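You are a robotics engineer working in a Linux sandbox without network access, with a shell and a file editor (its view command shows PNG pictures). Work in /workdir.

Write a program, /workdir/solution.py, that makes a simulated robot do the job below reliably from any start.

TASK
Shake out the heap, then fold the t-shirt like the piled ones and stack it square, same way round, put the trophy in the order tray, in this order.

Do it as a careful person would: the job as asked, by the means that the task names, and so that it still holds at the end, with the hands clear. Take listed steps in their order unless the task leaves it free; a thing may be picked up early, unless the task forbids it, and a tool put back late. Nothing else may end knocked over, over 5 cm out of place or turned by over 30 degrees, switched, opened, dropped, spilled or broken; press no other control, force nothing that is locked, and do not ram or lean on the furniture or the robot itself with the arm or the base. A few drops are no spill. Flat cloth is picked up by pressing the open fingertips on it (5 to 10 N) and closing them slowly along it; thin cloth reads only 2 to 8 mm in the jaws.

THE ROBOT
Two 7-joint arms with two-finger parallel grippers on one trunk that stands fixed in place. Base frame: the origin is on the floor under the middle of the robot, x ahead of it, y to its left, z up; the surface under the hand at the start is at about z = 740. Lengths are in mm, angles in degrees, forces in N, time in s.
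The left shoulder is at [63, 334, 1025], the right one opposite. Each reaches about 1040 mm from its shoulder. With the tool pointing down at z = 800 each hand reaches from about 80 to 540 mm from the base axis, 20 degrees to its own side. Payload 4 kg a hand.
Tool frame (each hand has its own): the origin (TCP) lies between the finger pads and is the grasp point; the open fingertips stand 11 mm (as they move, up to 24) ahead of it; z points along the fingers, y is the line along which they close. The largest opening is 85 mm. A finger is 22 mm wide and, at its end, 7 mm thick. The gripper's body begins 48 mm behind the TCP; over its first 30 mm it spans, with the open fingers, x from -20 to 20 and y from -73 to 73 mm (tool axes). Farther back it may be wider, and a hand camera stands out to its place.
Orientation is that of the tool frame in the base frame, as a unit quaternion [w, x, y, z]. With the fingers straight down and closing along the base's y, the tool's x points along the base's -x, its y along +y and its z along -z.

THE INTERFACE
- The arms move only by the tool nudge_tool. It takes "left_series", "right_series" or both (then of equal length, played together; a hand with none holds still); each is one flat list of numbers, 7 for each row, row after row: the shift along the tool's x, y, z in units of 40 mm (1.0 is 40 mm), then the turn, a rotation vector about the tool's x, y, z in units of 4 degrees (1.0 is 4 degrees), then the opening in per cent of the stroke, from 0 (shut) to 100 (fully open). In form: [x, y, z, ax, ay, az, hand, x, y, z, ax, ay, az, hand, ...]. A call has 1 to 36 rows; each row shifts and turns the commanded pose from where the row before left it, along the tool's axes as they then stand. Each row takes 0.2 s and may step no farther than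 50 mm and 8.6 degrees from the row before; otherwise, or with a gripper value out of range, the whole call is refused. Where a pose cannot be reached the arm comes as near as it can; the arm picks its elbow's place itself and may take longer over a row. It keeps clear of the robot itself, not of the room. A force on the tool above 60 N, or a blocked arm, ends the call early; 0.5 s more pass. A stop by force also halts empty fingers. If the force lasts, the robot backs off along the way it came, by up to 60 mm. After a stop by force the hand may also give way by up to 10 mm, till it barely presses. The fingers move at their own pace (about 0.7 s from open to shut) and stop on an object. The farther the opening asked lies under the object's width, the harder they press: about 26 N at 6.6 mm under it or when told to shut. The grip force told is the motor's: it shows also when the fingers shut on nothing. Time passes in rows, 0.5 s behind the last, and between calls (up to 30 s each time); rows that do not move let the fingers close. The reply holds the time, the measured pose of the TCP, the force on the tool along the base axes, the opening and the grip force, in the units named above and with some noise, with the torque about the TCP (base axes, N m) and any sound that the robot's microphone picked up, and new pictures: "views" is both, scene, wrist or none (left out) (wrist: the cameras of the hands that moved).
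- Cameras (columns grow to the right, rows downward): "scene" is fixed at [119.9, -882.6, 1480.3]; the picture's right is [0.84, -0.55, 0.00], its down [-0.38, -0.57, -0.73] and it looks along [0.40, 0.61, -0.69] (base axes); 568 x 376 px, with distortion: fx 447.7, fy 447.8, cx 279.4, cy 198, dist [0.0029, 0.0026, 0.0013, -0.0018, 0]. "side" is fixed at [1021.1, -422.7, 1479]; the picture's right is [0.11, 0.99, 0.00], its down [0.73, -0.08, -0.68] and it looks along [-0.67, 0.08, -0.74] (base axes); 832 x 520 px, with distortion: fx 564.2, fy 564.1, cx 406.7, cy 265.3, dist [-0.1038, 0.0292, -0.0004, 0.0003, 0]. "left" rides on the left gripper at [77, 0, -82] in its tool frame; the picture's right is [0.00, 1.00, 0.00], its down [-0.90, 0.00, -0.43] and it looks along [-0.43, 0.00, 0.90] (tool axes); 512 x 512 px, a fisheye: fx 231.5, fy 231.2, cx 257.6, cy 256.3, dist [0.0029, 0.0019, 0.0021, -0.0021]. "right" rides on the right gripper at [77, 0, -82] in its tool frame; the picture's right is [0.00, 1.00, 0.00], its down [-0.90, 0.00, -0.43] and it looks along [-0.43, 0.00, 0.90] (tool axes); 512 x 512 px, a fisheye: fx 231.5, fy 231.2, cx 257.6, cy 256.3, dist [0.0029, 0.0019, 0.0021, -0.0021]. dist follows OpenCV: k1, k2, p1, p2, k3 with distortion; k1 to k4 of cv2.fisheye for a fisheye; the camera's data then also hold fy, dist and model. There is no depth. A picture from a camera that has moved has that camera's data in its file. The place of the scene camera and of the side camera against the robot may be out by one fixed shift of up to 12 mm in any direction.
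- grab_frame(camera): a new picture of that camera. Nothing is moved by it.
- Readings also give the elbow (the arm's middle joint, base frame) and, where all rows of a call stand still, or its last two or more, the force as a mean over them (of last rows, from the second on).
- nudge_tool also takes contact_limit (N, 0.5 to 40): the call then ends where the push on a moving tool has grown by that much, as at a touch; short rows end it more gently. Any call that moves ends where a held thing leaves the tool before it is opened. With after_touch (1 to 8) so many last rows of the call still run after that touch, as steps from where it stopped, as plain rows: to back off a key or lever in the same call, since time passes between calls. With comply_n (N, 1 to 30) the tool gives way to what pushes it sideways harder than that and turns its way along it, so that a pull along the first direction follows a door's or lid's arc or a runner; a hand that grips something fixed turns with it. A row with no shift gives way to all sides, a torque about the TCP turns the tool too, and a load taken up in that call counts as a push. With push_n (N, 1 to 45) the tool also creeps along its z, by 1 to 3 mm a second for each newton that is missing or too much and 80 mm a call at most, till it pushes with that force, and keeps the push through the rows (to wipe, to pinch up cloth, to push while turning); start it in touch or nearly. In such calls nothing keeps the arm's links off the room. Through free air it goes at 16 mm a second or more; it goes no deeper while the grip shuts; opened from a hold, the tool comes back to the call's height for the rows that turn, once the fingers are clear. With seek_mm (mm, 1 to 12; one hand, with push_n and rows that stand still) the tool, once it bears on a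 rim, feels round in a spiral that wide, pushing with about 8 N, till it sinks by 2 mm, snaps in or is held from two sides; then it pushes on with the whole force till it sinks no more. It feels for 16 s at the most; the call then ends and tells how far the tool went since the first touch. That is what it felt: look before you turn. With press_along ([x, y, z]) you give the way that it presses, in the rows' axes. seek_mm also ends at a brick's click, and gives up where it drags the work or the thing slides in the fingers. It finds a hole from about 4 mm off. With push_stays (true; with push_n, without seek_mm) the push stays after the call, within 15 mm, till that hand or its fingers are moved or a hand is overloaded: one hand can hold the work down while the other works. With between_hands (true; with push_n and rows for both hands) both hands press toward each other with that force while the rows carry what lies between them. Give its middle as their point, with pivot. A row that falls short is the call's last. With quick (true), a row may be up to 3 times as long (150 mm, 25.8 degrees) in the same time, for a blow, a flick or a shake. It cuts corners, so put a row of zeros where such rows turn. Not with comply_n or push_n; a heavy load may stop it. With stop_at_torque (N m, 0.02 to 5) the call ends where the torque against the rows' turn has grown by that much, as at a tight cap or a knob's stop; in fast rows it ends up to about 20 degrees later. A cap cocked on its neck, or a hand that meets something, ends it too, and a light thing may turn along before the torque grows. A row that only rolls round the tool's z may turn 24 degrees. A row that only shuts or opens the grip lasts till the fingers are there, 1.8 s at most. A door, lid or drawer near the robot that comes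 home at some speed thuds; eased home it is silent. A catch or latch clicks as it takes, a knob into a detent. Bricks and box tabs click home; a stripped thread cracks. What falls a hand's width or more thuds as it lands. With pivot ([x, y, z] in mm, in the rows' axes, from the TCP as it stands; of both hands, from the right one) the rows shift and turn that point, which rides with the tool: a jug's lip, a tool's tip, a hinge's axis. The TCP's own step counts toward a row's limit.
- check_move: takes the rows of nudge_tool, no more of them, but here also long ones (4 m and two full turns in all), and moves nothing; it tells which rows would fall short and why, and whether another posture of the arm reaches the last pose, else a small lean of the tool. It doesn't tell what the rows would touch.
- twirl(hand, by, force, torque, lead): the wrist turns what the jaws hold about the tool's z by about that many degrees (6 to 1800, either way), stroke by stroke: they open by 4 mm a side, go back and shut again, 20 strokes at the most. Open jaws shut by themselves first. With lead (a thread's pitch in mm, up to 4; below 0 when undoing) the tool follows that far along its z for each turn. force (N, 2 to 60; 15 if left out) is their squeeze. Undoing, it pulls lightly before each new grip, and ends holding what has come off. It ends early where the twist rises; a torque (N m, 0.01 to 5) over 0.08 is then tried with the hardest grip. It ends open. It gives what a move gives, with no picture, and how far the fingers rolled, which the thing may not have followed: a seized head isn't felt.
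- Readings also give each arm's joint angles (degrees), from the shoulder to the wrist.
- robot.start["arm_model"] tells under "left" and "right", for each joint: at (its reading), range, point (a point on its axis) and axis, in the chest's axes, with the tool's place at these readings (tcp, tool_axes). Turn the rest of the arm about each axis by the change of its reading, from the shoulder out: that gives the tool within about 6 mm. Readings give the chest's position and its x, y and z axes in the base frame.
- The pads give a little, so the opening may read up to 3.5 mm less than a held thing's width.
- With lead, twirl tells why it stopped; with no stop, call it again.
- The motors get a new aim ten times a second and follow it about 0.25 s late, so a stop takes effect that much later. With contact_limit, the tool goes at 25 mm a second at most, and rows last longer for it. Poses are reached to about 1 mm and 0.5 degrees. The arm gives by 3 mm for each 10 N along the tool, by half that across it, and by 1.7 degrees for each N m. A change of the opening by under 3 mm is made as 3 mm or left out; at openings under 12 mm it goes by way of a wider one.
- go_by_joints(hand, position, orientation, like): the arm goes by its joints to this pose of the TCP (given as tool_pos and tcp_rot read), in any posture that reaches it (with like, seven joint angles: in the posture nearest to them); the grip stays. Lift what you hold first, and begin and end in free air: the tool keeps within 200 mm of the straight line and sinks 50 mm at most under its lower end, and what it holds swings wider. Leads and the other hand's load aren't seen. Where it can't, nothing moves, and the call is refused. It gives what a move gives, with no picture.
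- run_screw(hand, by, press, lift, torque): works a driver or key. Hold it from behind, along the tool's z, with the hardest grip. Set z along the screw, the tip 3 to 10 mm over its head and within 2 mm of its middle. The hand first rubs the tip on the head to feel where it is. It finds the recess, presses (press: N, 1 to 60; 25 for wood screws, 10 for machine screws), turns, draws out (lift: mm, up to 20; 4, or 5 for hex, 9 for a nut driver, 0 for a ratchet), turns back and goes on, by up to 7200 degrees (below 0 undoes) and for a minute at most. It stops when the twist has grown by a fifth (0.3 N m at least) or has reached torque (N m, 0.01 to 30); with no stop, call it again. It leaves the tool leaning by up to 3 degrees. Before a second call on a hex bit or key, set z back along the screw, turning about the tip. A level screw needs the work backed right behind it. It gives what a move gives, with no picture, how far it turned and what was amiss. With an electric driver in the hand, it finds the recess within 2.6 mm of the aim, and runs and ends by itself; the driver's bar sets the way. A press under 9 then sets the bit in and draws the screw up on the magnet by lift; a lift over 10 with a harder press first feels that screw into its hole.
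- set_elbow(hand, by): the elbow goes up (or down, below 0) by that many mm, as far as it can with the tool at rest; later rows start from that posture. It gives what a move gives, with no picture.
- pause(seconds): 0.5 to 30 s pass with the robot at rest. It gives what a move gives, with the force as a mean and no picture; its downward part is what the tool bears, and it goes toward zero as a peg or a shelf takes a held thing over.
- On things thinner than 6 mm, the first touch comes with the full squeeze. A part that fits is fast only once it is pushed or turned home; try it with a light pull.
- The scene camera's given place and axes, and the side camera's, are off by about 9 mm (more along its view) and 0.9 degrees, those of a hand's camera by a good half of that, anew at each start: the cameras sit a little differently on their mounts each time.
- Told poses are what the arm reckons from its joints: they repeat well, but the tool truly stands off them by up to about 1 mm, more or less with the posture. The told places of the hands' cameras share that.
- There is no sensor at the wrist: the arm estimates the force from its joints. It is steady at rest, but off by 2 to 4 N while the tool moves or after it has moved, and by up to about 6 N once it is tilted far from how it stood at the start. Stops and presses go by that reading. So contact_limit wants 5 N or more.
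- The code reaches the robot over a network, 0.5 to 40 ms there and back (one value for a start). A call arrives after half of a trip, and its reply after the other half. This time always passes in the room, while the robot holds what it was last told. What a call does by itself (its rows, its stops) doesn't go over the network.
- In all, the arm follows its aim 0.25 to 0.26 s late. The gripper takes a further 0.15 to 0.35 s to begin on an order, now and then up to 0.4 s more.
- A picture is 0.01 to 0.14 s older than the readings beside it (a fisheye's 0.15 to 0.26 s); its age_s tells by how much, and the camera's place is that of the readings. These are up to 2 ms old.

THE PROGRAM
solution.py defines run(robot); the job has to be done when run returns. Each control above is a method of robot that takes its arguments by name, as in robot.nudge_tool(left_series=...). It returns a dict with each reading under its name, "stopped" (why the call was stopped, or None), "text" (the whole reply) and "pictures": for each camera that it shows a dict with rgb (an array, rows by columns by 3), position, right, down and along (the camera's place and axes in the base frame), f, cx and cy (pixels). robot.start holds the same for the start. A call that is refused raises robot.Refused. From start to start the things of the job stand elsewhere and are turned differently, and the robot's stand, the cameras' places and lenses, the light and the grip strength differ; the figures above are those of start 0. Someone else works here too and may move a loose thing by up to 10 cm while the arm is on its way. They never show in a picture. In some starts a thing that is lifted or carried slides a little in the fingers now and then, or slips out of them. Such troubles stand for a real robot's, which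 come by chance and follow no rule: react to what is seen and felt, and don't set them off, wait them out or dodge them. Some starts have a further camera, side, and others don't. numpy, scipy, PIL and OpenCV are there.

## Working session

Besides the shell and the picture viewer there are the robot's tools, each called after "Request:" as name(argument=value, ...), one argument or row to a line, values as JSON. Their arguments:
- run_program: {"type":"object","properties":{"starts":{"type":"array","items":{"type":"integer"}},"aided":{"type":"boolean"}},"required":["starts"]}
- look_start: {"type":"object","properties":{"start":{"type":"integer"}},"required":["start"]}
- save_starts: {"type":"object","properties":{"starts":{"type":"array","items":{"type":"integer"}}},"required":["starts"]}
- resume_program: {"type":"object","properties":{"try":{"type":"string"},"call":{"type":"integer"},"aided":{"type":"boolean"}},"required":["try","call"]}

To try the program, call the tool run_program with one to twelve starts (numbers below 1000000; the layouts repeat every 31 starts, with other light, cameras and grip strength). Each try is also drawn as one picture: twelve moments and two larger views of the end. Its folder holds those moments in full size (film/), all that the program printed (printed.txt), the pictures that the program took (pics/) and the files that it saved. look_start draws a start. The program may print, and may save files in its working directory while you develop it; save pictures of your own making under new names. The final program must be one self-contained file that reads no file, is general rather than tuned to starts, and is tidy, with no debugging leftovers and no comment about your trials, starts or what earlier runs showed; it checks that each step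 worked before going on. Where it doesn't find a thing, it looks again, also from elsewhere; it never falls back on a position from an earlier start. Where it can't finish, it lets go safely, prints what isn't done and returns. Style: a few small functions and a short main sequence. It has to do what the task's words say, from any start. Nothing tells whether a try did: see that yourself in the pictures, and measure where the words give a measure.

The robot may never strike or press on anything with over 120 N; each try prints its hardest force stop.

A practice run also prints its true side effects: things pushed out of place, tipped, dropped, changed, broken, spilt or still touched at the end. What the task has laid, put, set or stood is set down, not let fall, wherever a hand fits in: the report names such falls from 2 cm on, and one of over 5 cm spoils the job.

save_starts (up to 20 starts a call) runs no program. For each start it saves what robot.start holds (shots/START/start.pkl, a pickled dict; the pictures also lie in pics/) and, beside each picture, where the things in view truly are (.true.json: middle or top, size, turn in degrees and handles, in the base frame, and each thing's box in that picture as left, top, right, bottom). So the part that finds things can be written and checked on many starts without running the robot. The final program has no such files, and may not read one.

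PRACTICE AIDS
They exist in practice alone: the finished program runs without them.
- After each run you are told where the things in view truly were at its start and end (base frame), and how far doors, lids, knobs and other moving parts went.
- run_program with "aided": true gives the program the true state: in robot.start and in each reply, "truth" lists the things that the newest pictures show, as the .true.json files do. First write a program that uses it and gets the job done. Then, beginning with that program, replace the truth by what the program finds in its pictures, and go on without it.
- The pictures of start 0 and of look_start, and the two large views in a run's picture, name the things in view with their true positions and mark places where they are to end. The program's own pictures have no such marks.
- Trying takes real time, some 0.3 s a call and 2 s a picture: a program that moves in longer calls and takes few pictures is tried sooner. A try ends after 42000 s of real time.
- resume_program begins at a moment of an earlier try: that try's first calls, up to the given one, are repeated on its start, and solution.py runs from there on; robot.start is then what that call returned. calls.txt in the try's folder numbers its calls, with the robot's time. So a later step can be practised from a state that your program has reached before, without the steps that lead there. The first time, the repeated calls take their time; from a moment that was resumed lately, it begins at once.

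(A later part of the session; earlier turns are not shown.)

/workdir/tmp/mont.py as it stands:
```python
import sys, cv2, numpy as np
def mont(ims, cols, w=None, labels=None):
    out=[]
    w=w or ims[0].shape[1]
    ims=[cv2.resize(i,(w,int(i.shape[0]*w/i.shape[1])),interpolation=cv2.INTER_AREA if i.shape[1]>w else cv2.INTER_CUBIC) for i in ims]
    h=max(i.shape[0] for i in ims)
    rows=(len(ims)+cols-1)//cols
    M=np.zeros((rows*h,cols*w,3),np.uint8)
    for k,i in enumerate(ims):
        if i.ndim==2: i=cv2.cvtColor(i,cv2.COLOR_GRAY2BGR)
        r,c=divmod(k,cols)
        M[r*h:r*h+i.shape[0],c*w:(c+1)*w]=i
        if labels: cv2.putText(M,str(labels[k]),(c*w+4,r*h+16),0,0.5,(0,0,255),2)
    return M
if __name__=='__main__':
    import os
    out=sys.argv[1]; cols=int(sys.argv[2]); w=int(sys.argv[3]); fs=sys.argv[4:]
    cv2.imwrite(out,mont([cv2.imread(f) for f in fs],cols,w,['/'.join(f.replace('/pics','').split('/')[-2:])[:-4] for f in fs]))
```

```bash
cd /workdir; cat dev/core.py; echo ----; cat dev/act.py
```

```text
import time, pickle, builtins
import cv2
import numpy as np
from scipy.spatial.transform import Rotation

def print(*a, **k):
    with open('log.txt', 'a') as f:
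        builtins.print(*a, file=f)


TABLE = 740.0
HANDS = ('left', 'right')
SIDE = {'left': 1.0, 'right': -1.0}
SHOULDER = {h: np.array([60.0, 333.0 * SIDE[h], 1025.0]) for h in HANDS}
UPPER_ARM, FOREARM, WRIST_TO_TIP, TCP_TO_TIP = 421.0, 314.0, 333.0, 23.0


class Trouble(Exception):
    """A step did not work."""


def unit(deg):
    return np.array([np.cos(np.radians(deg)), np.sin(np.radians(deg))])


def bearing(v):
    return np.degrees(np.arctan2(v[1], v[0]))


def wrap(deg):
    return (deg + 180.0) % 360.0 - 180.0


def frame(yaw, lean):
    """Tool axes: turned by yaw about the vertical, then the fingertips leant along lean (degrees)."""
    tilt = Rotation.from_rotvec([lean[1], -lean[0], 0.0], degrees=True)
    return (tilt * Rotation.from_euler('z', yaw, degrees=True)).as_matrix() @ np.diag([-1.0, 1.0, -1.0])


def strain(hand, tip, lean):
    """How far a pose is past the arm's comfortable length or wrist bend (0 or less: in reach)."""
    along = frame(0.0, lean)[:, 2]
    arm = tip - WRIST_TO_TIP * along - SHOULDER[hand]
    far = np.linalg.norm(arm)
    line = arm / far
    up = np.array([0.0, 0.0, 1.0]) - line[2] * line
    knee = np.arccos(np.clip((FOREARM ** 2 + far ** 2 - UPPER_ARM ** 2) / (2 * FOREARM * far), -1, 1))
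    forearm = np.cos(knee) * line - np.sin(knee) * up / np.linalg.norm(up)
    return max(far - 712.0, 4 * (np.degrees(np.arccos(forearm @ along)) - 108.0))


def reachable_lean(hand, tip, lean):
    """The wanted lean, with as much more away from the shoulder as the reach takes."""
    away = unit(bearing(tip - SHOULDER[hand]))
    for more in range(0, 90):
        if strain(hand, tip, lean + more * away) <= 0:
            break
    return lean + more * away


def wrist_yaw(hand, tip, yaw):
    """The yaw in the range that the last joint can turn through at this place."""
    away = bearing(np.asarray(tip[:2]) - SHOULDER[hand][:2])
    return away + (yaw - away) % 360.0


def aim(xy=None, z=None, yaw=None, lean=None, grip=None):
    """A hand's goal [x, y, z, yaw, lean x, lean y, opening]; what is left out stays as it is."""
    nan = np.nan
    return np.array([*((nan, nan) if xy is None else xy[:2]), nan if z is None else TABLE + z,
                     nan if yaw is None else yaw, *((nan, nan) if lean is None else lean),
                     nan if grip is None else grip], float)


class Arms:
    """Moves the fingertips of both hands through goals."""

    def __init__(self, robot):
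        self.robot, self.reply = robot, robot.start
        self.t0 = time.time()
        self.goal = {}
        for hand in HANDS:
            width = self.reply[hand + '_gripper_width']
            self.goal[hand] = self.measured(hand, 0.0 if width < 20 and self.reply[hand + '_gripper_force'] > 1.5 else min(100, width / 0.85))

    def pose(self, hand):
        w, x, y, z = self.reply[hand + '_tcp_rot']
        return np.array(self.reply[hand + '_tool_pos'], float), Rotation.from_quat([x, y, z, w]).as_matrix()

    def tip(self, hand):
        tcp, axes = self.pose(hand)
        return tcp + TCP_TO_TIP * axes[:, 2]

    def measured(self, hand, grip):
        axes, tip = self.pose(hand)[1], self.tip(hand)
        lean = np.degrees(np.arccos(np.clip(-axes[2, 2], -1, 1))) * unit(bearing(axes[:, 2]))
        upright = frame(0.0, lean).T @ axes
        yaw = -np.degrees(np.arctan2(upright[1, 0], upright[0, 0]))
        rough = bearing(tip - SHOULDER[hand]) + 175.0 - SIDE[hand] * self.reply[hand + '_joint angles'][6]
        return np.array([*tip, rough + wrap(yaw - rough), *lean, grip])

    def rows(self, ways, step, turn):
        """Rows for nudge_tool along straight lines through the ways, and the goals at their end."""
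        hands = [h for h in HANDS if any(h in way for way in ways)]
        now = {h: self.goal[h] for h in hands}
        at = {h: self.pose(h) for h in hands}
        rows = {h: [] for h in hands}
        for way in ways:
            new = {h: np.where(np.isnan(way[h]), now[h], way[h]) if h in way else now[h] for h in hands}
            pace = way.get('step', step)
            count = max(way.get('rows', 1), *(int(np.ceil(max(np.linalg.norm((new[h] - now[h])[:3]) / pace,
                                                              np.linalg.norm((new[h] - now[h])[3:6]) / turn) - 1e-6)) for h in hands))
            while True:
                part = {h: self.line(h, at[h], now[h], new[h], count) for h in hands}
                most = np.concatenate([part[h][0] for h in hands])
                scale = 3.0 if pace > 50 else 1.0
                if count > 200 or max(np.linalg.norm(most[:, :3], axis=1).max() / 1.24, np.linalg.norm(most[:, 3:6], axis=1).max() / 2.13) < scale:
                    break
                count += 1
            for h in hands:
                rows[h] += part[h][0]
                at[h] = part[h][1]
            now = new
        return rows, now

    @staticmethod
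    def line(hand, pose, start, end, count):
        rows, (tcp, axes) = [], pose
        for k in range(1, count + 1):
            goal = start + (end - start) * k / count
            next_axes = frame(goal[3], reachable_lean(hand, goal[:3], goal[4:6]))
            next_tcp = goal[:3] - TCP_TO_TIP * next_axes[:, 2]
            turn = Rotation.from_matrix(axes.T @ next_axes).as_rotvec(degrees=True)
            rows.append([*(axes.T @ (next_tcp - tcp) / 40), *(turn / 4), min(100.0, max(0.0, goal[6]))])
            tcp, axes = next_tcp, next_axes
        return rows, (tcp, axes)

    def play(self, rows, **options):
        for i in range(0, len(next(iter(rows.values()))), 36):
            self.reply = self.robot.nudge_tool(**{h + '_series': [float(v) for r in rows[h][i:i + 36] for v in r] for h in rows}, **options)
            if self.reply['stopped']:
                break

    def check(self, *ways, step=45.0, turn=8.0):
        rows, _ = self.rows(ways, step, turn)
        n = len(next(iter(rows.values())))
        if n > 36:
            rows, _ = self.rows(ways, 140, 24)
        return self.robot.check_move(**{h + '_series': [float(v) for r in rows[h][:36] for v in r] for h in rows})['text']

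    def move(self, *ways, step=45.0, turn=8.0, tag='move', **options):
        rows, goals = self.rows(ways, step, turn)
        self.play(rows, **options)
        self.goal.update(goals)
        self.log(tag)
        short = [h for h in goals if np.linalg.norm(self.tip(h) - goals[h][:3]) > 14]
        if short and not options.get('contact_limit') and not options.get('push_n'):
            print('SHORT', short, {h: goals[h].round() for h in goals}, self.reply['text'])
            for h in goals:
                self.goal[h] = self.measured(h, goals[h][6])
            raise Trouble('short')

    def jump(self, hand, goal):
        goal = np.where(np.isnan(goal), self.goal[hand], goal)
        axes = frame(goal[3], reachable_lean(hand, goal[:3], goal[4:6]))
        away = bearing(goal[:3] - SHOULDER[hand])
        like = [-SIDE[hand] * away, 30.0, 0.0, 75.0, 0.0, 80.0, -SIDE[hand] * wrap(goal[3] - away - 180.0)]
        x, y, z, w = Rotation.from_matrix(axes).as_quat()
        self.reply = self.robot.go_by_joints(hand=hand, position=[float(v) for v in goal[:3] - TCP_TO_TIP * axes[:, 2]], orientation=[float(v) for v in (w, x, y, z)], like=[float(v) for v in like])
        self.goal[hand] = np.array([*goal[:6], self.goal[hand][6]])
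        self.log('jump')

    def log(self, tag):
        l = self.reply
        print(f"[{tag}] t={l['time_s']:.1f} real={time.time()-self.t0:.0f} {l['stopped'] or ''}", *(f"| {h[0]} {(self.tip(h)-[0,0,TABLE]).round().astype(int).tolist()} F{np.round(l[h+'_wrist_force']).astype(int).tolist()} w{l[h+'_gripper_width']} g{l[h+'_gripper_force']:.0f} J{np.round(l[h+'_joint angles']).astype(int).tolist()}".replace(', ', ',') for h in HANDS), flush=True)

    def snap(self, name, cams=('left', 'right', 'scene', 'side')):
        pics, truth = {}, {}
        for c in cams:
            try:
                r = self.robot.grab_frame(camera=c)
            except self.robot.Refused:
                continue
            pics[c] = r['pictures'][c]
            for t in r.get('truth') or []:
                truth[t['name'], tuple(t.get('centre', ()))[2:] if 'fold' in t['name'] else 'centre' in t] = t
        self.truth = list(truth.values())
        pickle.dump({'pics': pics, 'truth': self.truth}, open(name + '.pkl', 'wb'))
        t = self.shirt()
        print('[snap', name + ']', {k: v for k, v in t.items() if k not in ('name', 'box')} if t else '', flush=True)
        return pics

    def shirt(self):
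        for t in self.truth:
            if t['name'].startswith('printed'):
                return t


def project(cam, points):
    d = np.asarray(points, float) - cam['position']
    x, y, z = d @ cam['right'], d @ cam['down'], d @ cam['along']
    k = cam['dist']
    r = np.hypot(x, y) + 1e-9
    t = np.arctan2(r, z)
    t2 = t * t
    s = np.where(t < 1.25, t * (1 + t2 * (k[0] + t2 * (k[1] + t2 * (k[2] + t2 * k[3])))), 9) / r
    return np.stack([cam['cx'] + cam['f'] * x * s, cam['cy'] + cam['fy'] * y * s], -1)


VAR = {119.9: 0, 113.8: 1, 1013.1: 2, 167.3: 3, 100.1: 4, -220.5: 5, 882.8: 6, 1046.4: 7, 983.2: 8, 1027.6: 9}
def variant(robot):
    return VAR.get(round(float(robot.start['pictures']['scene']['position'][0]), 1))
----

VIEW = (200.0, 1000.0, -800.0, 640.0)
RES = 2.0

def top_view(cam, z=4.0):
    x, y = np.meshgrid(np.arange(VIEW[0], VIEW[1], RES), np.arange(VIEW[2], VIEW[3], RES), indexing='ij')
    uv = project(cam, np.stack([x, y, np.full_like(x, TABLE + z)], -1)).astype(np.float32)
    return cv2.remap(cam['rgb'], uv[..., 0], uv[..., 1], cv2.INTER_LINEAR)

def cell(p):
    return int(round((p[0] - VIEW[0]) / RES)), int(round((p[1] - VIEW[2]) / RES))

def quick_mask(cam, seed):
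    im = top_view(cam).astype(np.float32) + 1
    l = np.log(im)
    ch = np.stack([l[..., 0] - l[..., 2], l[..., 1] - l[..., 2]], -1)
    ch -= np.median(ch[40:300, 150:500].reshape(-1, 2), 0)
    m = ((np.linalg.norm(ch, axis=-1) > 0.28) & (im.max(-1) > 60)).astype(np.uint8)
    n, lab, st, cen = cv2.connectedComponentsWithStats(m)
    k = min((k for k in range(1, n) if st[k, 4] > 2000), key=lambda k: np.linalg.norm(cen[k][::-1] - cell(seed)))
    c = max(cv2.findContours((lab == k).astype(np.uint8), cv2.RETR_EXTERNAL, cv2.CHAIN_APPROX_NONE)[0], key=len)
    return cv2.drawContours(np.zeros_like(m), [c], -1, 1, -1)

def edge(mask, p, d):
    p = np.array(p[:2], float)
    while mask[cell(p)]:
        p = p + d
    return p

def pair(c, z, w, ang=0, yaw=None, vee=0, lean=(0, 0), grip=None, **kw):
    d = unit(ang + 90)
    return {h: aim(np.array(c[:2]) + SIDE[h] * d * w / 2, z, None if yaw is None else yaw[i] + ang, np.array(lean) - SIDE[h] * d * vee, grip) for i, h in enumerate(HANDS)} | kw

def look(a, name, y, x=440, cams=('left', 'right', 'side')):
    a.move({h: aim((x, y + SIDE[h] * 115), 320, 180, (0, 0), 100) for h in HANDS}, tag='look', step=90, turn=20, quick=True)
    return a.snap(name, cams)

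def pinch(a, spots, opening=40, push=7, z0=6, steps=(0,), zup=110, tag='pinch'):
    """spots: hand -> (xy, yaw[, lean])"""
    a.move({h: aim(s[0], zup, s[1], s[2] if len(s) > 2 else (0, 0), opening) for h, s in spots.items()}, tag=tag + ' over', step=90, turn=20, quick=True)
    a.move({h: aim(z=z0 + 20) for h in spots}, {h: aim(z=z0) for h in spots} | {'rows': 2}, tag=tag + ' down')
    a.play({h: [[0] * 6 + [opening]] * 3 + [[0] * 6 + [g] for g in steps] + [[0] * 7] for h in spots}, push_n=push)
    for h in spots:
        a.goal[h][2], a.goal[h][6] = a.tip(h)[2], 0.0
    a.log(tag + ' shut')

def shake(a, amp=45, n=2):
    base = {h: a.goal[h].copy() for h in HANDS}
    at = lambda dz: {h: base[h] + [0, 0, dz, 0, 0, 0, 0] for h in HANDS} | {'step': 140}
    a.move(*[at(d) for _ in range(n) for d in (amp, amp, -amp / 2, -amp / 2)], at(0), tag='shake', turn=24, quick=True)

def release(a, hands=HANDS, opening=40, up=70):
    a.move({h: aim(grip=opening) for h in hands}, {h: a.goal[h] * [1, 1, 1, 1, 1, 1, 0] + [0, 0, up, 0, 0, 0, opening] for h in hands}, tag='release')

def claim():
    import os
    for k in range(100):
        try:
            os.mkdir(f'/workdir/tmp/claim/{k}')
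            return k
        except FileExistsError:
            pass
```

```bash
cd /workdir; cat dev/e5.py; echo ----; cat dev/e6.py; echo ----; cat dev/e7.py; echo ----; cat dev/e8.py
```

```text
def hem_carry(a, y, mode):
    t = a.shirt()
    h = sorted(t['own_corners'][:2], key=lambda p: -p[1])
    pinch(a, {'left': ([h[0][0] - 14, h[0][1] - 22], 270, (0, -12)), 'right': ([h[1][0] - 14, h[1][1] + 22], 90)})
    w = np.linalg.norm(np.subtract(h[0], h[1])[:2]) - 48
    a.move(pair([h[0][0] - 100, y], 150, w), pair([500, y], 450, w), tag='lift')
    shake(a, n=1)
    a.snap('d', ('left', 'side'))
    if mode == 0:
        a.move(pair([720, y], 430, w), pair([700, y], 380, w), pair([560, y], 180, w), pair([400, y], 50, w), pair([300, y], 12, w), tag='lay')
    elif mode == 1:
        a.move(pair([330, y], 430, w), pair([345, y], 380, w), pair([480, y], 200, w), pair([620, y], 70, w), pair([720, y], 12, w), tag='lay')
    else:
        a.move(pair([290, y], 430, w), pair([320, y], 380, w), pair([500, y], 180, w), pair([660, y], 50, w), pair([770, y], 12, w), tag='lay')
    release(a)
    return look(a, 'e', y)

def shoulder_carry(a, y, pics, half):
    t = a.shirt()
    m = quick_mask(pics['left'], t['centre'])
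    yc = (t['own_corners'][2][1] + t['own_corners'][3][1]) / 2
    e = {h: edge(m, [t['neck'][0] - 60, yc + SIDE[h] * half], np.array([1.0, 0])) - [12, 0] for h in HANDS}
    print(e)
    pinch(a, {'left': (e['left'], 270, (0, -15)), 'right': (e['right'], 90, (0, 15))})
    w = 2 * half - 5
    a.move(pair([e['left'][0] - 40, y], 150, w, vee=15), pair([600, y], 450, w, vee=15), tag='lift')
    shake(a, n=1)
    a.snap('f', ('left', 'side', 'scene'))
    a.move(pair([770, y], 440, w, vee=15), pair([740, y], 380, w, vee=15), pair([580, y], 180, w, vee=15), pair([420, y], 50, w, vee=15), pair([305, y], 12, w, vee=15), tag='lay')
    release(a)
    look(a, 'g', y)

def run(robot):
    a = Arms(robot); v = variant(robot); print('variant', v)
    y = -200
    a.move({'left': aim((440, -60), 220, 150), 'right': aim((560, -330), 220, 145)}, step=90, turn=20, quick=True)
    pinch(a, {'left': ([447, -108], 155), 'right': ([576, -266], 145 if v % 2 else 235)}, steps=[(0,), (0,), (25, 0), (25, 0), (29, 18, 0), (29, 18, 0), (0,), (0,)][v])
    ry = 145 if v % 2 else 235
    a.move({h: aim(z=120) for h in HANDS}, pair([520, y], 340, 380, yaw=(116, ry - 39)), tag='lift')
    shake(a, n=1)
    if v in (3, 4, 6):
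        a.move(pair([340, y], 310, 380), pair([350, y], 270, 380), pair([500, y], 180, 380), pair([700, y], 135, 380), pair([700, y], 110, 380), pair([650, y], 55, 380), pair([590, y], 14, 380), tag='lay')
        release(a)
        pics = look(a, 'c', y)
        shoulder_carry(a, y, pics, {3: 75, 4: 130, 6: 100}[v])
        return
    a.move(pair([720, y], 310, 380), pair([700, y], 260, 380), pair([590, y], 130, 380), pair([480, y], 45, 380), pair([400, y], 14, 380), tag='lay')
    release(a)
    pics = look(a, 'c', y)
    if v in (5, 7):
        n = a.shirt()['neck']
        pinch(a, {'right': ([n[0] - 5, n[1] - 70], 90)}, push=3 if v == 5 else 6, z0=14, opening=30)
        a.snap('d', ('right',))
        a.move({'right': aim([n[0] - 50, n[1] - 70], 80)}, {'right': aim([n[0] - 150, n[1] - 70], 80)}, {'right': aim([n[0] - 240, n[1] - 70], 15)}, tag='pull')
        release(a, ['right'])
        look(a, 'e', y)
        return
    pics = hem_carry(a, y, v)
    if v == 0:
        shoulder_carry(a, y, pics, 110)
----

def side_fold(a, O, ang, side, sleeve, hem, name, z_end=14, k=0.7, f=92):
    u, v = unit(ang), unit(ang + 90) * side
    near, far = ('right', 'left') if side > 0 else ('left', 'right')
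    pts = {near: sleeve, far: hem}
    at = {h: O + p[0] * u + p[1] * v for h, p in pts.items()}
    lean = 25 * unit(-50) if side < 0 else np.zeros(2)
    spots = {near: (at[near], 180 + 45 * side, lean), far: (at[far], 180, np.zeros(2))}
    a.move({near: aim(at[near] - 100 * v, 110, spots[near][1], lean, 40), far: aim(at[far], 110, 180, (0, 0), 40)}, step=90, turn=20, quick=True)
    pinch(a, spots, zup=45, opening=33)
    ways = []
    for t in np.linspace(0, 1, 7)[1:]:
        w = {}
        for h, p in pts.items():
            r = p[1] - 13 - f
            w[h] = aim(O + p[0] * u + (p[1] - r + r * np.cos(np.pi * t)) * v, 6 + (z_end - 6) * t + k * r * np.sin(np.pi * t), 180 + (spots[h][1] - 180) * (1 - 1.7 * t), spots[h][2] * (1 - t))
        ways.append(w)
    a.move(*ways, step=30, tag='fold')
    release(a, opening=30)

def drape(a, O, ang, pile, pang):
    u, v = unit(ang), unit(ang + 90)
    w = 140
    pinch(a, {'left': (O + 30 * u + w / 2 * v, 270 + ang, -8 * v), 'right': (O + 30 * u - w / 2 * v, 90 + ang, 8 * v)}, z0=14)
    L, top, sh = 395, 48, 78
    P = lambda s, z, **k: pair(pile + s * unit(pang), top + z, w, pang, (270, 90), 8, **k)
    a.move(pair(O + 70 * u, 110, w, ang, vee=8), pair(O + 200 * u, 290, w, ang, vee=8), pair(O + 330 * u, 465, w, ang, vee=8), tag='lift', step=35)
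    a.snap('h1', ('side', 'scene', 'left'))
    a.move(P(sh + 20, L + 20), tag='over', step=30)
    a.snap('h2', ('side', 'scene', 'left'))
    a.move(P(sh - 55, L - 15), P(sh - 240, 200), tag='lower', step=30)
    a.snap('h3', ('side', 'scene', 'left'))
    a.move(*[P(-105 + 176 * np.cos(t), 25 + 165 * np.sin(t)) for t in np.radians([90, 70, 50, 30, 15, 3])], tag='over', step=30)
    a.snap('h4', ('side', 'scene', 'left'))
    release(a, opening=30)

def run(robot):
    a = Arms(robot)
    O, ang = np.array([308.0, -198.0]), 0
    side_fold(a, O, ang, -1, (105, 192), (418, 154), 'f')
    look(a, 'f3', -198, cams=('left', 'right', 'side', 'scene'))
    side_fold(a, O + [0, -10], ang, 1, (110, 194), (418, 152), 'g', z_end=18)
    look(a, 'g3', -198, cams=('left', 'right', 'side', 'scene'))
    t = a.shirt()
    drape(a, np.array(t['neck'][:2]) - [14, 0], 0, np.array([479.0, 208.0]), 29)
    a.move({'left': aim((430, 200), 300, 180, (0, 0), 100), 'right': aim((430, -100), 300, 180, (0, 0), 100)}, step=90, turn=20, quick=True)
    a.snap('i')
----

def end_pinch(a, c, w, ang=0, z0=14, opening=48, push=8):
    v = unit(ang + 90)
    pinch(a, {'left': (c + w / 2 * v, 270 + ang, -8 * v), 'right': (c - w / 2 * v, 90 + ang, 8 * v)}, z0=z0, opening=opening, push=push)

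def finish(a):
    a.move({'left': aim((430, 200), 300, 180, (0, 0), 100), 'right': aim((430, -100), 300, 180, (0, 0), 100)}, step=90, turn=20, quick=True)
    a.snap('i', ('left', 'right', 'scene'))

def run(robot):
    a = Arms(robot); var = claim(); print('variant', var)
    O, ang, u = np.array([307.0, -208.0]), 0, unit(0)
    pile, pang, top = np.array([479.0, 208.0]), 29, 48
    w = 154
    P = lambda s, z, **k: pair(pile + s * unit(pang), top + z, w, pang, (270, 90), 8, **k)
    T = lambda s, z, **k: pair(O + s * u, z, w, ang, (270, 90), 8, **k)
    if var == 0:
        end_pinch(a, O + 36 * u, w)
        L = 392
        a.move(T(70, 110), T(200, 290), T(300, 465), tag='lift', step=40)
        a.snap('h1', ('side', 'scene', 'left', 'right'))
        a.move(P(65, L + 22), tag='over', step=40)
        a.snap('h2', ('scene',))
        a.move(P(-30, L - 25), tag='touch', step=30)
        a.snap('h2b', ('scene',))
        a.move(P(-200, 205), tag='lower', step=30)
        a.snap('h3', ('scene',))
        a.move(*[P(-112 + 176 * np.cos(t), 22 + 165 * np.sin(t)) for t in np.radians([100, 75, 50, 30, 15, 3])], tag='over', step=30)
        a.snap('h4', ('scene',))
        a.move(P(62, 31, grip=45), P(95, 36), P(110, 90), tag='release', step=25)
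    else:
        if var == 1:
            end_pinch(a, O + 430 * u, w, opening=40)
            a.move(*[T(225 + 190 * np.cos(t), 8 + 150 * np.sin(t) + 25 * t / np.pi) for t in np.radians([20, 45, 70, 95, 120, 145, 165, 178])], tag='cross', step=35)
            release(a)
            look(a, 'h1', -208, cams=('left', 'side'))
            c = O + 215 * u
        else:
            end_pinch(a, O + 36 * u, w)
            a.move(*[T(215 - 178 * np.cos(t), 8 + 150 * np.sin(t) + 25 * t / np.pi) for t in np.radians([20, 45, 70, 95, 120, 145, 165, 178])], tag='cross', step=35)
            release(a)
            look(a, 'h1', -208, cams=('left', 'side'))
            c = O + 228 * u
        m = quick_mask(pickle.load(open('h1.pkl', 'rb'))['pics']['left'], c)
        d = 1 if var == 1 else -1
        e = edge(m, c - d * 60 * u, d * u)
        print('fold edge', e)
        w = 130
        end_pinch(a, e - d * 14 * u, w, z0=30, opening=65, push=10)
        s0 = (e - O) @ u
        a.move(T(s0 - d * 50, 110), T(s0 - d * 130, 290), tag='lift', step=35)
        a.snap('h2', ('side', 'scene'))
        a.move(P(110, 230), tag='over', step=40)
        a.snap('h2b', ('scene',))
        a.move(P(50, 165), P(-40, 75), tag='lower', step=25)
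        a.snap('h3', ('scene',))
        a.move(P(-92, 18), tag='lower', step=25)
        a.move(P(-92, 18, grip=60), P(-120, 30), P(-130, 90), tag='release', step=25)
    finish(a)
----

def over(a, h, p, yaw, z=330, lean=(0, 0)):
    try:
        a.jump(h, aim(np.array(p[:2]) + 77 * unit(yaw), z, yaw, lean))
    except a.robot.Refused as e:
        print('REFUSED', h, p, yaw, e)

def run(robot):
    a = Arms(robot)
    a.log('start')
    over(a, 'right', (560, -430), 180, lean=(10, 0))
    over(a, 'left', (560, 230), 180, lean=(10, 0))
    a.snap('a', ('left', 'right'))
    T = {}
    for t in a.truth:
        if not (t['name'].startswith('folded') and t['centre'][2] < 765):
            T.setdefault(t['name'].split()[0], t)
    print({k: (t.get('centre') or t.get('top')) for k, t in T.items()})
    for yaw in (270, 90, 180):
        over(a, 'left', T['folded']['centre'], yaw)
        a.snap(f'p{yaw}', ('left',))
    over(a, 'left', T['printed']['centre'], 180)
    a.snap('h', ('left',))
    over(a, 'left', (560, 230), 180)
    for yaw, z in ((270, 250), (90, 250), (180, 130)):
        over(a, 'right', T['trophy']['centre'], yaw, z)
        a.snap(f't{yaw}', ('right',))
    over(a, 'right', T['order'].get('centre') or T['order']['top'], 180, 250)
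    a.snap('y', ('right',))
```

```bash
cd /workdir; ls runs | tr '\n' ' '; echo; cat tmp/v.py; echo ----; cat tmp/c.py; echo ----; cat tmp/t1.py; echo ----; cat tmp/fin.py; echo; cat tmp/dbg.py; echo ---; cat tmp/lay.py; ls shots | tr '\n' ' '
```

```text
003_start0 004_start0 006_start0 006_start31 006_start62 007_start1 008_start0 008_start124 008_start155 008_start186 008_start217 008_start31 008_start62 008_start93 009_start31 010_start31 011_start31 012_start31 013_start31 014_start31 015_start1 015_start12 015_start15 015_start18 015_start2 015_start22 015_start23 015_start24 015_start28 015_start3 015_start30 015_start4 
import sys, pickle, cv2, numpy as np
sys.path.insert(0,'/workdir/tmp'); sys.path.insert(0,'/workdir/dev')
from mont import mont
from lib0 import *
def grid(im,x0,y0,res,step=100):
    im=im.copy()
    for x in range(int(np.ceil(x0/step))*step,int(x0+im.shape[0]*res),step):
        r=int((x-x0)/res); cv2.line(im,(0,r),(8,r),(0,0,255),1); cv2.putText(im,str(x),(10,r+4),0,0.35,(0,0,255),1)
        for y in range(int(np.ceil(y0/step))*step,int(y0+im.shape[1]*res),step):
            c=int((y-y0)/res); cv2.drawMarker(im,(c,r),(0,0,255),cv2.MARKER_CROSS,5,1)
    for y in range(int(np.ceil(y0/step))*step,int(y0+im.shape[1]*res),step):
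        c=int((y-y0)/res); cv2.putText(im,str(y),(c-12,im.shape[0]-4),0,0.35,(0,0,255),1)
    return im
def top(d,cam,x0=150,x1=1100,y0=-850,y1=700,res=2.0,z=742):
    im=grid(ortho(d['pics'][cam],z,x0,x1,y0,y1,res)[...,::-1],x0,y0,res)
    for t in d.get('truth') or []:
        if 'own_corners' in t:
            for k,p in enumerate(t['own_corners']+[t['neck']]):
                q=(int((p[1]-y0)/res),int((p[0]-x0)/res)); cv2.circle(im,q,3,(255,0,255),1); cv2.putText(im,'HhSsN'[k],(q[0]+4,q[1]),0,0.4,(255,0,255),1)
    return im
if __name__=='__main__':
    run=sys.argv[1]; ims=[]; lab=[]
    cols=int(sys.argv[2]); w=int(sys.argv[3])
    for a in sys.argv[4:]:
        n,c=a.split(':')[:2]
        d=pickle.load(open(f"/workdir/runs/{run}{n}.pkl" if "/" in n else f"/workdir/runs/{run}/{n}.pkl","rb"))
        if c.startswith('T'):
            ext=[float(v) for v in a.split(':')[2].split(',')] if a.count(':')>1 else []
            ims.append(top(d,c[1:],*ext))
        else: ims.append(d['pics'][c]['rgb'][...,::-1].copy())
        lab.append(a[:18])
    cv2.imwrite('/workdir/tmp/a.jpg',mont(ims,cols,w,lab))
----
import sys,pickle,cv2,numpy as np
sys.path.insert(0,'/workdir/tmp'); sys.path.insert(0,'/workdir/dev')
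from mont import mont
from lib0 import project
# c.py cols width  run/name:cam:x,y,z,radius   -> zoomed crop round a 3D point
ims=[];lab=[]
for a in sys.argv[3:]:
    n,c,p=a.split(':'); p=[float(v) for v in p.split(',')]
    cam=pickle.load(open(f'/workdir/runs/{n}.pkl','rb'))['pics'][c]
    q=project(cam,np.array(p[:3])); r=cam['f']*p[3]/np.linalg.norm(np.array(p[:3])-cam['position'])
    W=int(sys.argv[2]); s=W/(2*r)
    ims.append(cv2.warpAffine(cam['rgb'][...,::-1].copy(),np.array([[s,0,W/2-s*q[0]],[0,s,W*.4-s*q[1]]]),(W,int(W*.8)),flags=cv2.INTER_CUBIC)); lab.append(n[-12:]+':'+c)
cv2.imwrite('/workdir/tmp/a.jpg',mont(ims,int(sys.argv[1]),int(sys.argv[2]),lab))
----
import sys,pickle; sys.path.insert(0,'/workdir/tmp')
exec(open('/workdir/src/a_head.py').read()+open('/workdir/src/c_see.py').read())
np.set_printoptions(precision=1,suppress=True)
import time
for s in (1,2,3,4,12,15,18,22,23,24,28,30):
    L=lambda n: pickle.load(open(f'/workdir/runs/015_start{s}/{n}.pkl','rb'))
    T={}
    for t in L('a')['truth']:
        if not (t['name'].startswith('folded') and t['centre'][2] < 765): T.setdefault(t['name'].split()[0], t)
    t=T['folded']; o=f'{s:2d} '
    o+=f"disc {Box(np.array(t['centre'][:2]),t['yaw']+90,0,0).local(find_print(Map(L('a')['pics']['left'],45))[0].centre)} "
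    for y in (90,270,180):
        b=find_pile(Map(L(f'p{y}')['pics']['left'],38))
        o+=f"|{b.centre-t['centre'][:2]} {b.angle-t['yaw']-90:.1f} {b.length:.0f}x{b.width:.0f} "
    o+='\n     trophy '
    for n in ('a','t90','t270','t180'):
        try: c=find_trophy(Map(L(n)['pics']['right'],88)); o+=f"{c.centre-T['trophy']['centre'][:2]} {c.area:.0f} {roundness(c):.2f} "
        except Trouble: o+='NONE '
    for n in ('a','y'):
        b=find_tray(Map(L(n)['pics']['right'],28)); o+=f"| {b.centre-(T['order'].get('centre') or T['order']['top'])[:2]} {b.length:.0f}x{b.width:.0f}"
    print(o)
----
import sys,pickle,cv2,numpy as np
sys.path.insert(0,'/workdir/tmp'); sys.path.insert(0,'/workdir/dev')
from lib0 import project
def pileview(cam,c,ang,z,W=420,R=175):
    u=np.array([np.cos(np.radians(ang)),np.sin(np.radians(ang))]); v=np.array([-u[1],u[0]])
    s,t=np.meshgrid(np.linspace(R,-R,W),np.linspace(R,-R,W),indexing='ij')
    P=np.concatenate([np.array(c[:2])+s[...,None]*u+t[...,None]*v,np.full((W,W,1),z)],-1)
    uv=project(cam,P).astype(np.float32)
    im=cv2.remap(cam['rgb'][...,::-1].copy(),uv[...,0],uv[...,1],cv2.INTER_CUBIC)
    k=W/2/R
    for g,col in((0,(0,0,255)),(25,(0,160,0)),(-25,(0,160,0))):
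        cv2.rectangle(im,(int(W/2-(94.5+g)*k),int(W/2-(114.5+g)*k)),(int(W/2+(94.5+g)*k),int(W/2+(114.5+g)*k)),col,1)
    return im
def zoom(cam,p,r,W=420,H=None):
    H=H or W
    q=project(cam,np.array(p,float)); r=cam['f']*r/np.linalg.norm(np.array(p)-cam['position']); s=W/(2*r)
    return cv2.warpAffine(cam['rgb'][...,::-1].copy(),np.array([[s,0,W/2-s*q[0]],[0,s,H/2-s*q[1]]]),(W,H),flags=cv2.INTER_CUBIC)

import sys,pickle; sys.path.insert(0,'/workdir/tmp')
exec(open('/workdir/src/a_head.py').read()+open('/workdir/src/c_see.py').read())
from mont import mont
def paint(v):
    im=np.full(v.hue.shape+(3,),90,np.uint8)
    im[v.coloured]=(200,200,200)
    h=(v.hue.clip(0,1)*255).astype(np.uint8)
    im[v.warm]=cv2.applyColorMap(h,cv2.COLORMAP_JET)[v.warm]; im[v.blue]=(255,0,160); im[v.gold]=(255,255,255)
    return im
if __name__=='__main__':
    ims=[]
    for a in sys.argv[1:]:
        n,c,z=a.split(':'); cam=pickle.load(open(f'/workdir/runs/{n}.pkl','rb'))['pics'][c]
        ims+=[cv2.resize(cam['rgb'][...,::-1],(350,350)),paint(Map(cam,float(z)))]
    rows=[np.hstack(ims[i:i+2]) for i in range(0,len(ims),2)]
    cv2.imwrite('/workdir/tmp/a.jpg',np.vstack(rows))
---
import json,glob,numpy as np,cv2,sys
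sys.path.insert(0,'/workdir/tmp')
from mont import mont
def things(s):
    T={}
    for f in sorted(glob.glob(f'/workdir/shots/{s}/pics/*.true.json')):
        d=json.load(open(f))
        for t in (d if isinstance(d,list) else d.get('things',[])):
            if t['name'].startswith('folded') and t['centre'][2]<765: continue
            T.setdefault(t['name'].split()[0],t)
    return T
def rect(c,size,yaw):
    a=np.radians(yaw); u=np.array([np.cos(a),np.sin(a)]); v=np.array([-u[1],u[0]])
    return np.array([np.array(c[:2])+i*u*size[0]/2+j*v*size[1]/2 for i,j in((1,1),(1,-1),(-1,-1),(-1,1))])
if __name__=='__main__':
    ims=[]
    for s in range(31):
        T=things(s); im=np.full((200,340,3),255,np.uint8)
        px=lambda p:np.stack([(650-np.asarray(p)[...,1])/4,(1000-np.asarray(p)[...,0])/4],-1).astype(np.int32)
        cv2.line(im,tuple(px([270,650])),tuple(px([270,-700])),(0,0,0),1)
        for y in range(-600,601,200): cv2.line(im,tuple(px([200,y])),tuple(px([1000,y])),(225,225,225) if y else (150,150,150),1)
        for x in range(400,1000,200): cv2.line(im,tuple(px([x,650])),tuple(px([x,-700])),(225,225,225),1)
        for k,c in(('shirt',(0,100,180)),('folded',(0,200,220)),('order',(255,0,0)),('trophy',(0,0,255))):
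            if k in T: cv2.polylines(im,[px(rect(T[k].get('centre',T[k].get('top')),T[k]['size'],T[k]['yaw']))],True,c,2)
        if 'printed' in T:
            t=T['printed']; cv2.circle(im,tuple(px(t['centre'])),29,(0,160,0),1); cv2.line(im,tuple(px(t['centre'])),tuple(px(t['neck'])),(0,160,0),2)
        ims.append(im)
    cv2.imwrite('/workdir/tmp/a.jpg',mont(ims,5,340,[str(s) for s in range(31)]))
0 1 10 11 12 124 13 14 15 155 16 17 18 186 19 2 20 21 217 22 23 24 248 25 26 27 279 28 29 3 30 31 32 33 34 35 36 37 38 39 4 5 6 62 7 8 9 93 
```

```bash
cd /workdir; python3 tmp/lay.py 2>&1 | head -50; cat runs/015_start1/log.txt | cut -c1-260 | head -30
```

```text
[start] t=0.0 real=0  | l [444,118,283] F[0,0,0] w85.2 g0 J[7,21,-31,84,11,78,141] | r [481,-316,257] F[0,0,0] w85.2 g0 J[-39,30,-65,90,28,78,152]
[jump] t=7.7 real=8  | l [444,118,283] F[0,0,-1] w85.2 g0 J[7,21,-31,84,11,78,141] | r [483,-430,330] F[1,0,1] w85.2 g0 J[-31,10,-19,88,1,72,12]
[jump] t=16.4 real=18  | l [483,230,330] F[1,1,-2] w85.2 g0 J[5,10,-12,88,5,73,-19] | r [483,-430,330] F[0,0,2] w85.2 g0 J[-31,10,-19,88,1,72,12]
[snap a] {'centre': [679.0, 358.0, 772.0], 'corners': [[715.0, 460.0, 742.0], [584.0, 281.0, 743.0], [635.0, 254.0, 744.0], [793.0, 414.0, 748.0]], 'top_z': 851.0, 'own_corners': [[689.0, 280.0, 741.0], [675.0, 351.0, 741.0], [773.0, 415.0, 741.0], [606.0, 298
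{'printed': [679.0, 358.0, 772.0], 'trophy': [411.0, -558.0, 785.0], 'order': [572.0, -599.0, 744.0], 'folded': [446.0, 103.0, 777.0], 'shirt': [453.0, 102.0, 743.0]}
[jump] t=22.5 real=27  | l [446,26,330] F[1,0,-1] w85.2 g0 J[40,25,3,66,-1,89,-127] | r [483,-430,330] F[1,1,1] w85.2 g0 J[-31,10,-19,88,1,72,12]
[snap p270] {'centre': [679.0, 358.0, 772.0], 'corners': [[715.0, 460.0, 742.0], [584.0, 281.0, 743.0], [635.0, 254.0, 744.0], [793.0, 414.0, 748.0]], 'top_z': 851.0, 'own_corners': [[689.0, 280.0, 741.0], [675.0, 351.0, 741.0], [773.0, 415.0, 741.0], [606.0, 
[jump] t=32.9 real=38  | l [446,180,330] F[0,0,-1] w85.2 g0 J[11,14,-14,82,3,84,65] | r [483,-430,330] F[1,2,1] w85.2 g0 J[-31,10,-19,88,1,72,12]
[snap p90] {'centre': [679.0, 358.0, 772.0], 'corners': [[715.0, 460.0, 742.0], [584.0, 281.0, 743.0], [635.0, 254.0, 744.0], [793.0, 414.0, 748.0]], 'top_z': 851.0, 'own_corners': [[689.0, 280.0, 741.0], [675.0, 351.0, 741.0], [773.0, 415.0, 741.0], [606.0, 2
[jump] t=39.0 real=46  | l [369,103,330] F[0,0,-1] w85.2 g0 J[22,10,-17,87,3,83,-39] | r [483,-430,330] F[1,1,2] w85.2 g0 J[-31,10,-19,88,1,72,12]
[snap p180] {'centre': [679.0, 358.0, 772.0], 'corners': [[715.0, 460.0, 742.0], [584.0, 281.0, 743.0], [635.0, 254.0, 744.0], [793.0, 414.0, 748.0]], 'top_z': 851.0, 'own_corners': [[689.0, 280.0, 741.0], [675.0, 351.0, 741.0], [773.0, 415.0, 741.0], [606.0, 
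[jump] t=42.1 real=51  | l [602,358,330] F[1,0,-1] w85.2 g0 J[4,33,16,53,-8,95,8] | r [483,-430,330] F[0,1,1] w85.2 g0 J[-31,10,-19,88,1,72,12]
[snap h] {'centre': [679.0, 358.0, 772.0], 'corners': [[715.0, 460.0, 742.0], [584.0, 281.0, 743.0], [635.0, 254.0, 744.0], [793.0, 414.0, 748.0]], 'top_z': 851.0, 'own_corners': [[689.0, 280.0, 741.0], [675.0, 351.0, 741.0], [773.0, 415.0, 741.0], [606.0, 298
[jump] t=44.1 real=54  | l [483,229,330] F[1,0,0] w85.2 g0 J[4,17,-12,78,4,85,-17] | r [483,-430,330] F[1,1,1] w85.2 g0 J[-31,10,-19,88,1,72,12]
[jump] t=50.7 real=62  | l [484,230,330] F[1,0,0] w85.2 g0 J[4,17,-12,78,3,85,-16] | r [411,-635,250] F[1,0,1] w85.2 g0 J[-44,23,-4,84,2,73,130]
[snap t270] {'centre': [679.0, 358.0, 772.0], 'corners': [[715.0, 460.0, 742.0], [584.0, 281.0, 743.0], [635.0, 254.0, 744.0], [793.0, 414.0, 748.0]], 'top_z': 851.0, 'own_corners': [[689.0, 280.0, 741.0], [675.0, 351.0, 741.0], [773.0, 415.0, 741.0], [606.0, 
[jump] t=61.6 real=74  | l [484,230,330] F[0,1,0] w85.2 g0 J[4,17,-12,78,3,85,-16] | r [411,-481,250] F[1,0,2] w85.2 g0 J[-39,13,-19,99,5,69,-71]
[snap t90] {'centre': [679.0, 358.0, 772.0], 'corners': [[715.0, 460.0, 742.0], [584.0, 281.0, 743.0], [635.0, 254.0, 744.0], [793.0, 414.0, 748.0]], 'top_z': 851.0, 'own_corners': [[689.0, 280.0, 741.0], [675.0, 351.0, 741.0], [773.0, 415.0, 741.0], [606.0, 2
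[jump] t=67.2 real=81  | l [483,230,330] F[0,1,-1] w85.2 g0 J[4,17,-12,78,3,85,-16] | r [334,-558,130] F[1,2,0] w85.2 g0 J[-63,22,-30,116,15,47,25]
[snap t180] {'centre': [679.0, 358.0, 772.0], 'corners': [[715.0, 460.0, 742.0], [584.0, 281.0, 743.0], [635.0, 254.0, 744.0], [793.0, 414.0, 748.0]], 'top_z': 851.0, 'own_corners': [[689.0, 280.0, 741.0], [675.0, 351.0, 741.0], [773.0, 415.0, 741.0], [606.0, 
[jump] t=69.7 real=85  | l [483,230,330] F[0,0,-1] w85.2 g0 J[4,17,-12,78,3,85,-16] | r [495,-599,250] F[1,1,1] w85.2 g0 J[-34,29,-3,74,1,77,31]
[snap y] {'centre': [679.0, 358.0, 772.0], 'corners': [[715.0, 460.0, 742.0], [584.0, 281.0, 743.0], [635.0, 254.0, 744.0], [793.0, 414.0, 748.0]], 'top_z': 851.0, 'own_corners': [[689.0, 280.0, 741.0], [675.0, 351.0, 741.0], [773.0, 415.0, 741.0], [606.0, 298
```

View /workdir/tmp/a.jpg

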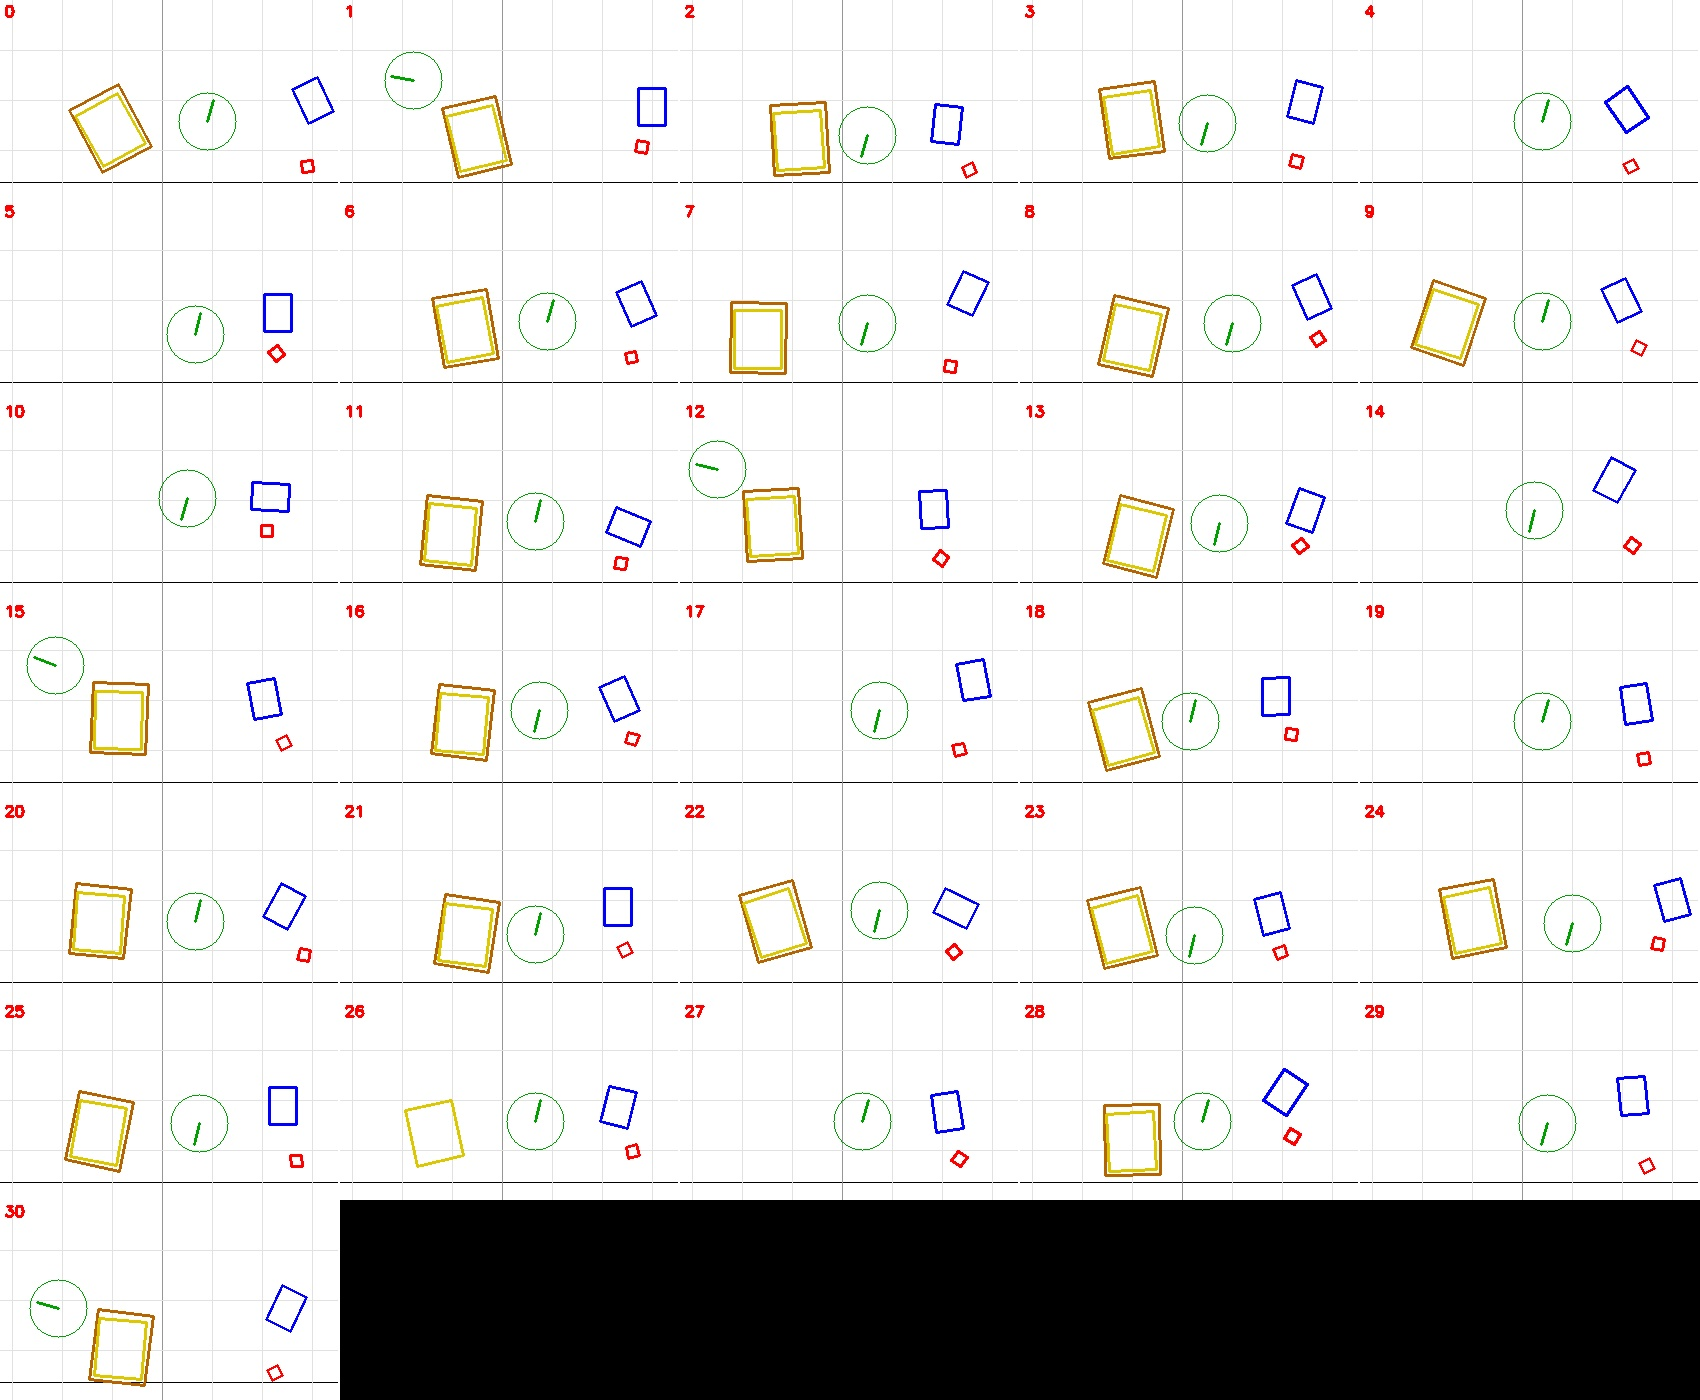

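```bash
cd /workdir; ls runs/008_start*/ | head -80; ls runs/011_start31 runs/013_start31; nproc; free -g
```

```text
runs/008_start0/:
c.pkl
calls.txt
d.pkl
film
film.png
pics
printed.txt
solution.py

runs/008_start124/:
c.pkl
calls.txt
f.pkl
film
film.png
g.pkl
pics
printed.txt
solution.py

runs/008_start155/:
c.pkl
calls.txt
d.pkl
e.pkl
film
film.png
pics
printed.txt
solution.py

runs/008_start186/:
c.pkl
calls.txt
f.pkl
film
film.png
g.pkl
pics
printed.txt
solution.py

runs/008_start217/:
c.pkl
calls.txt
d.pkl
film
film.png
pics
printed.txt
solution.py

runs/008_start31/:
c.pkl
calls.txt
d.pkl
e.pkl
film
film.png
pics
printed.txt
solution.py

runs/008_start62/:
c.pkl
calls.txt
d.pkl
e.pkl
film
film.png
pics
printed.txt
solution.py

runs/008_start93/:
c.pkl
calls.txt
f.pkl
film
runs/011_start31:
calls.txt
f3.pkl
film
film.png
g3.pkl
h1.pkl
h2.pkl
h3.pkl
h4.pkl
i.pkl
log.txt
pics
printed.txt
solution.py

runs/013_start31:
calls.txt
film
film.png
h1.pkl
h2.pkl
h2b.pkl
h3.pkl
i.pkl
log.txt
pics
printed.txt
solution.py
2
               total        used        free      shared  buff/cache   available
Mem:               3           0           3           0           0           3
Swap:              0           0           0
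```

```bash
cd /workdir; R=250,850,-520,120,1.6; python3 tmp/v.py 008_start 4 400 0/c:Tleft:$R 31/c:Tleft:$R 62/c:Tleft:$R 93/c:Tleft:$R 124/c:Tleft:$R 155/c:Tleft:$R 186/c:Tleft:$R 217/c:Tleft:$R 31/e:Tleft:$R 31/e:Tright:$R 62/e:Tleft:$R 93/g:Tleft:$R 124/g:Tleft:$R 186/g:Tleft:$R 155/e:Tleft:$R; cp tmp/a.jpg tmp/b.jpg; python3 tmp/v.py 01 3 400 1_start31/f3:Tleft:$R 1_start31/g3:Tleft:$R 3_start31/h1:Tleft:$R
```

```text
(no output)
```

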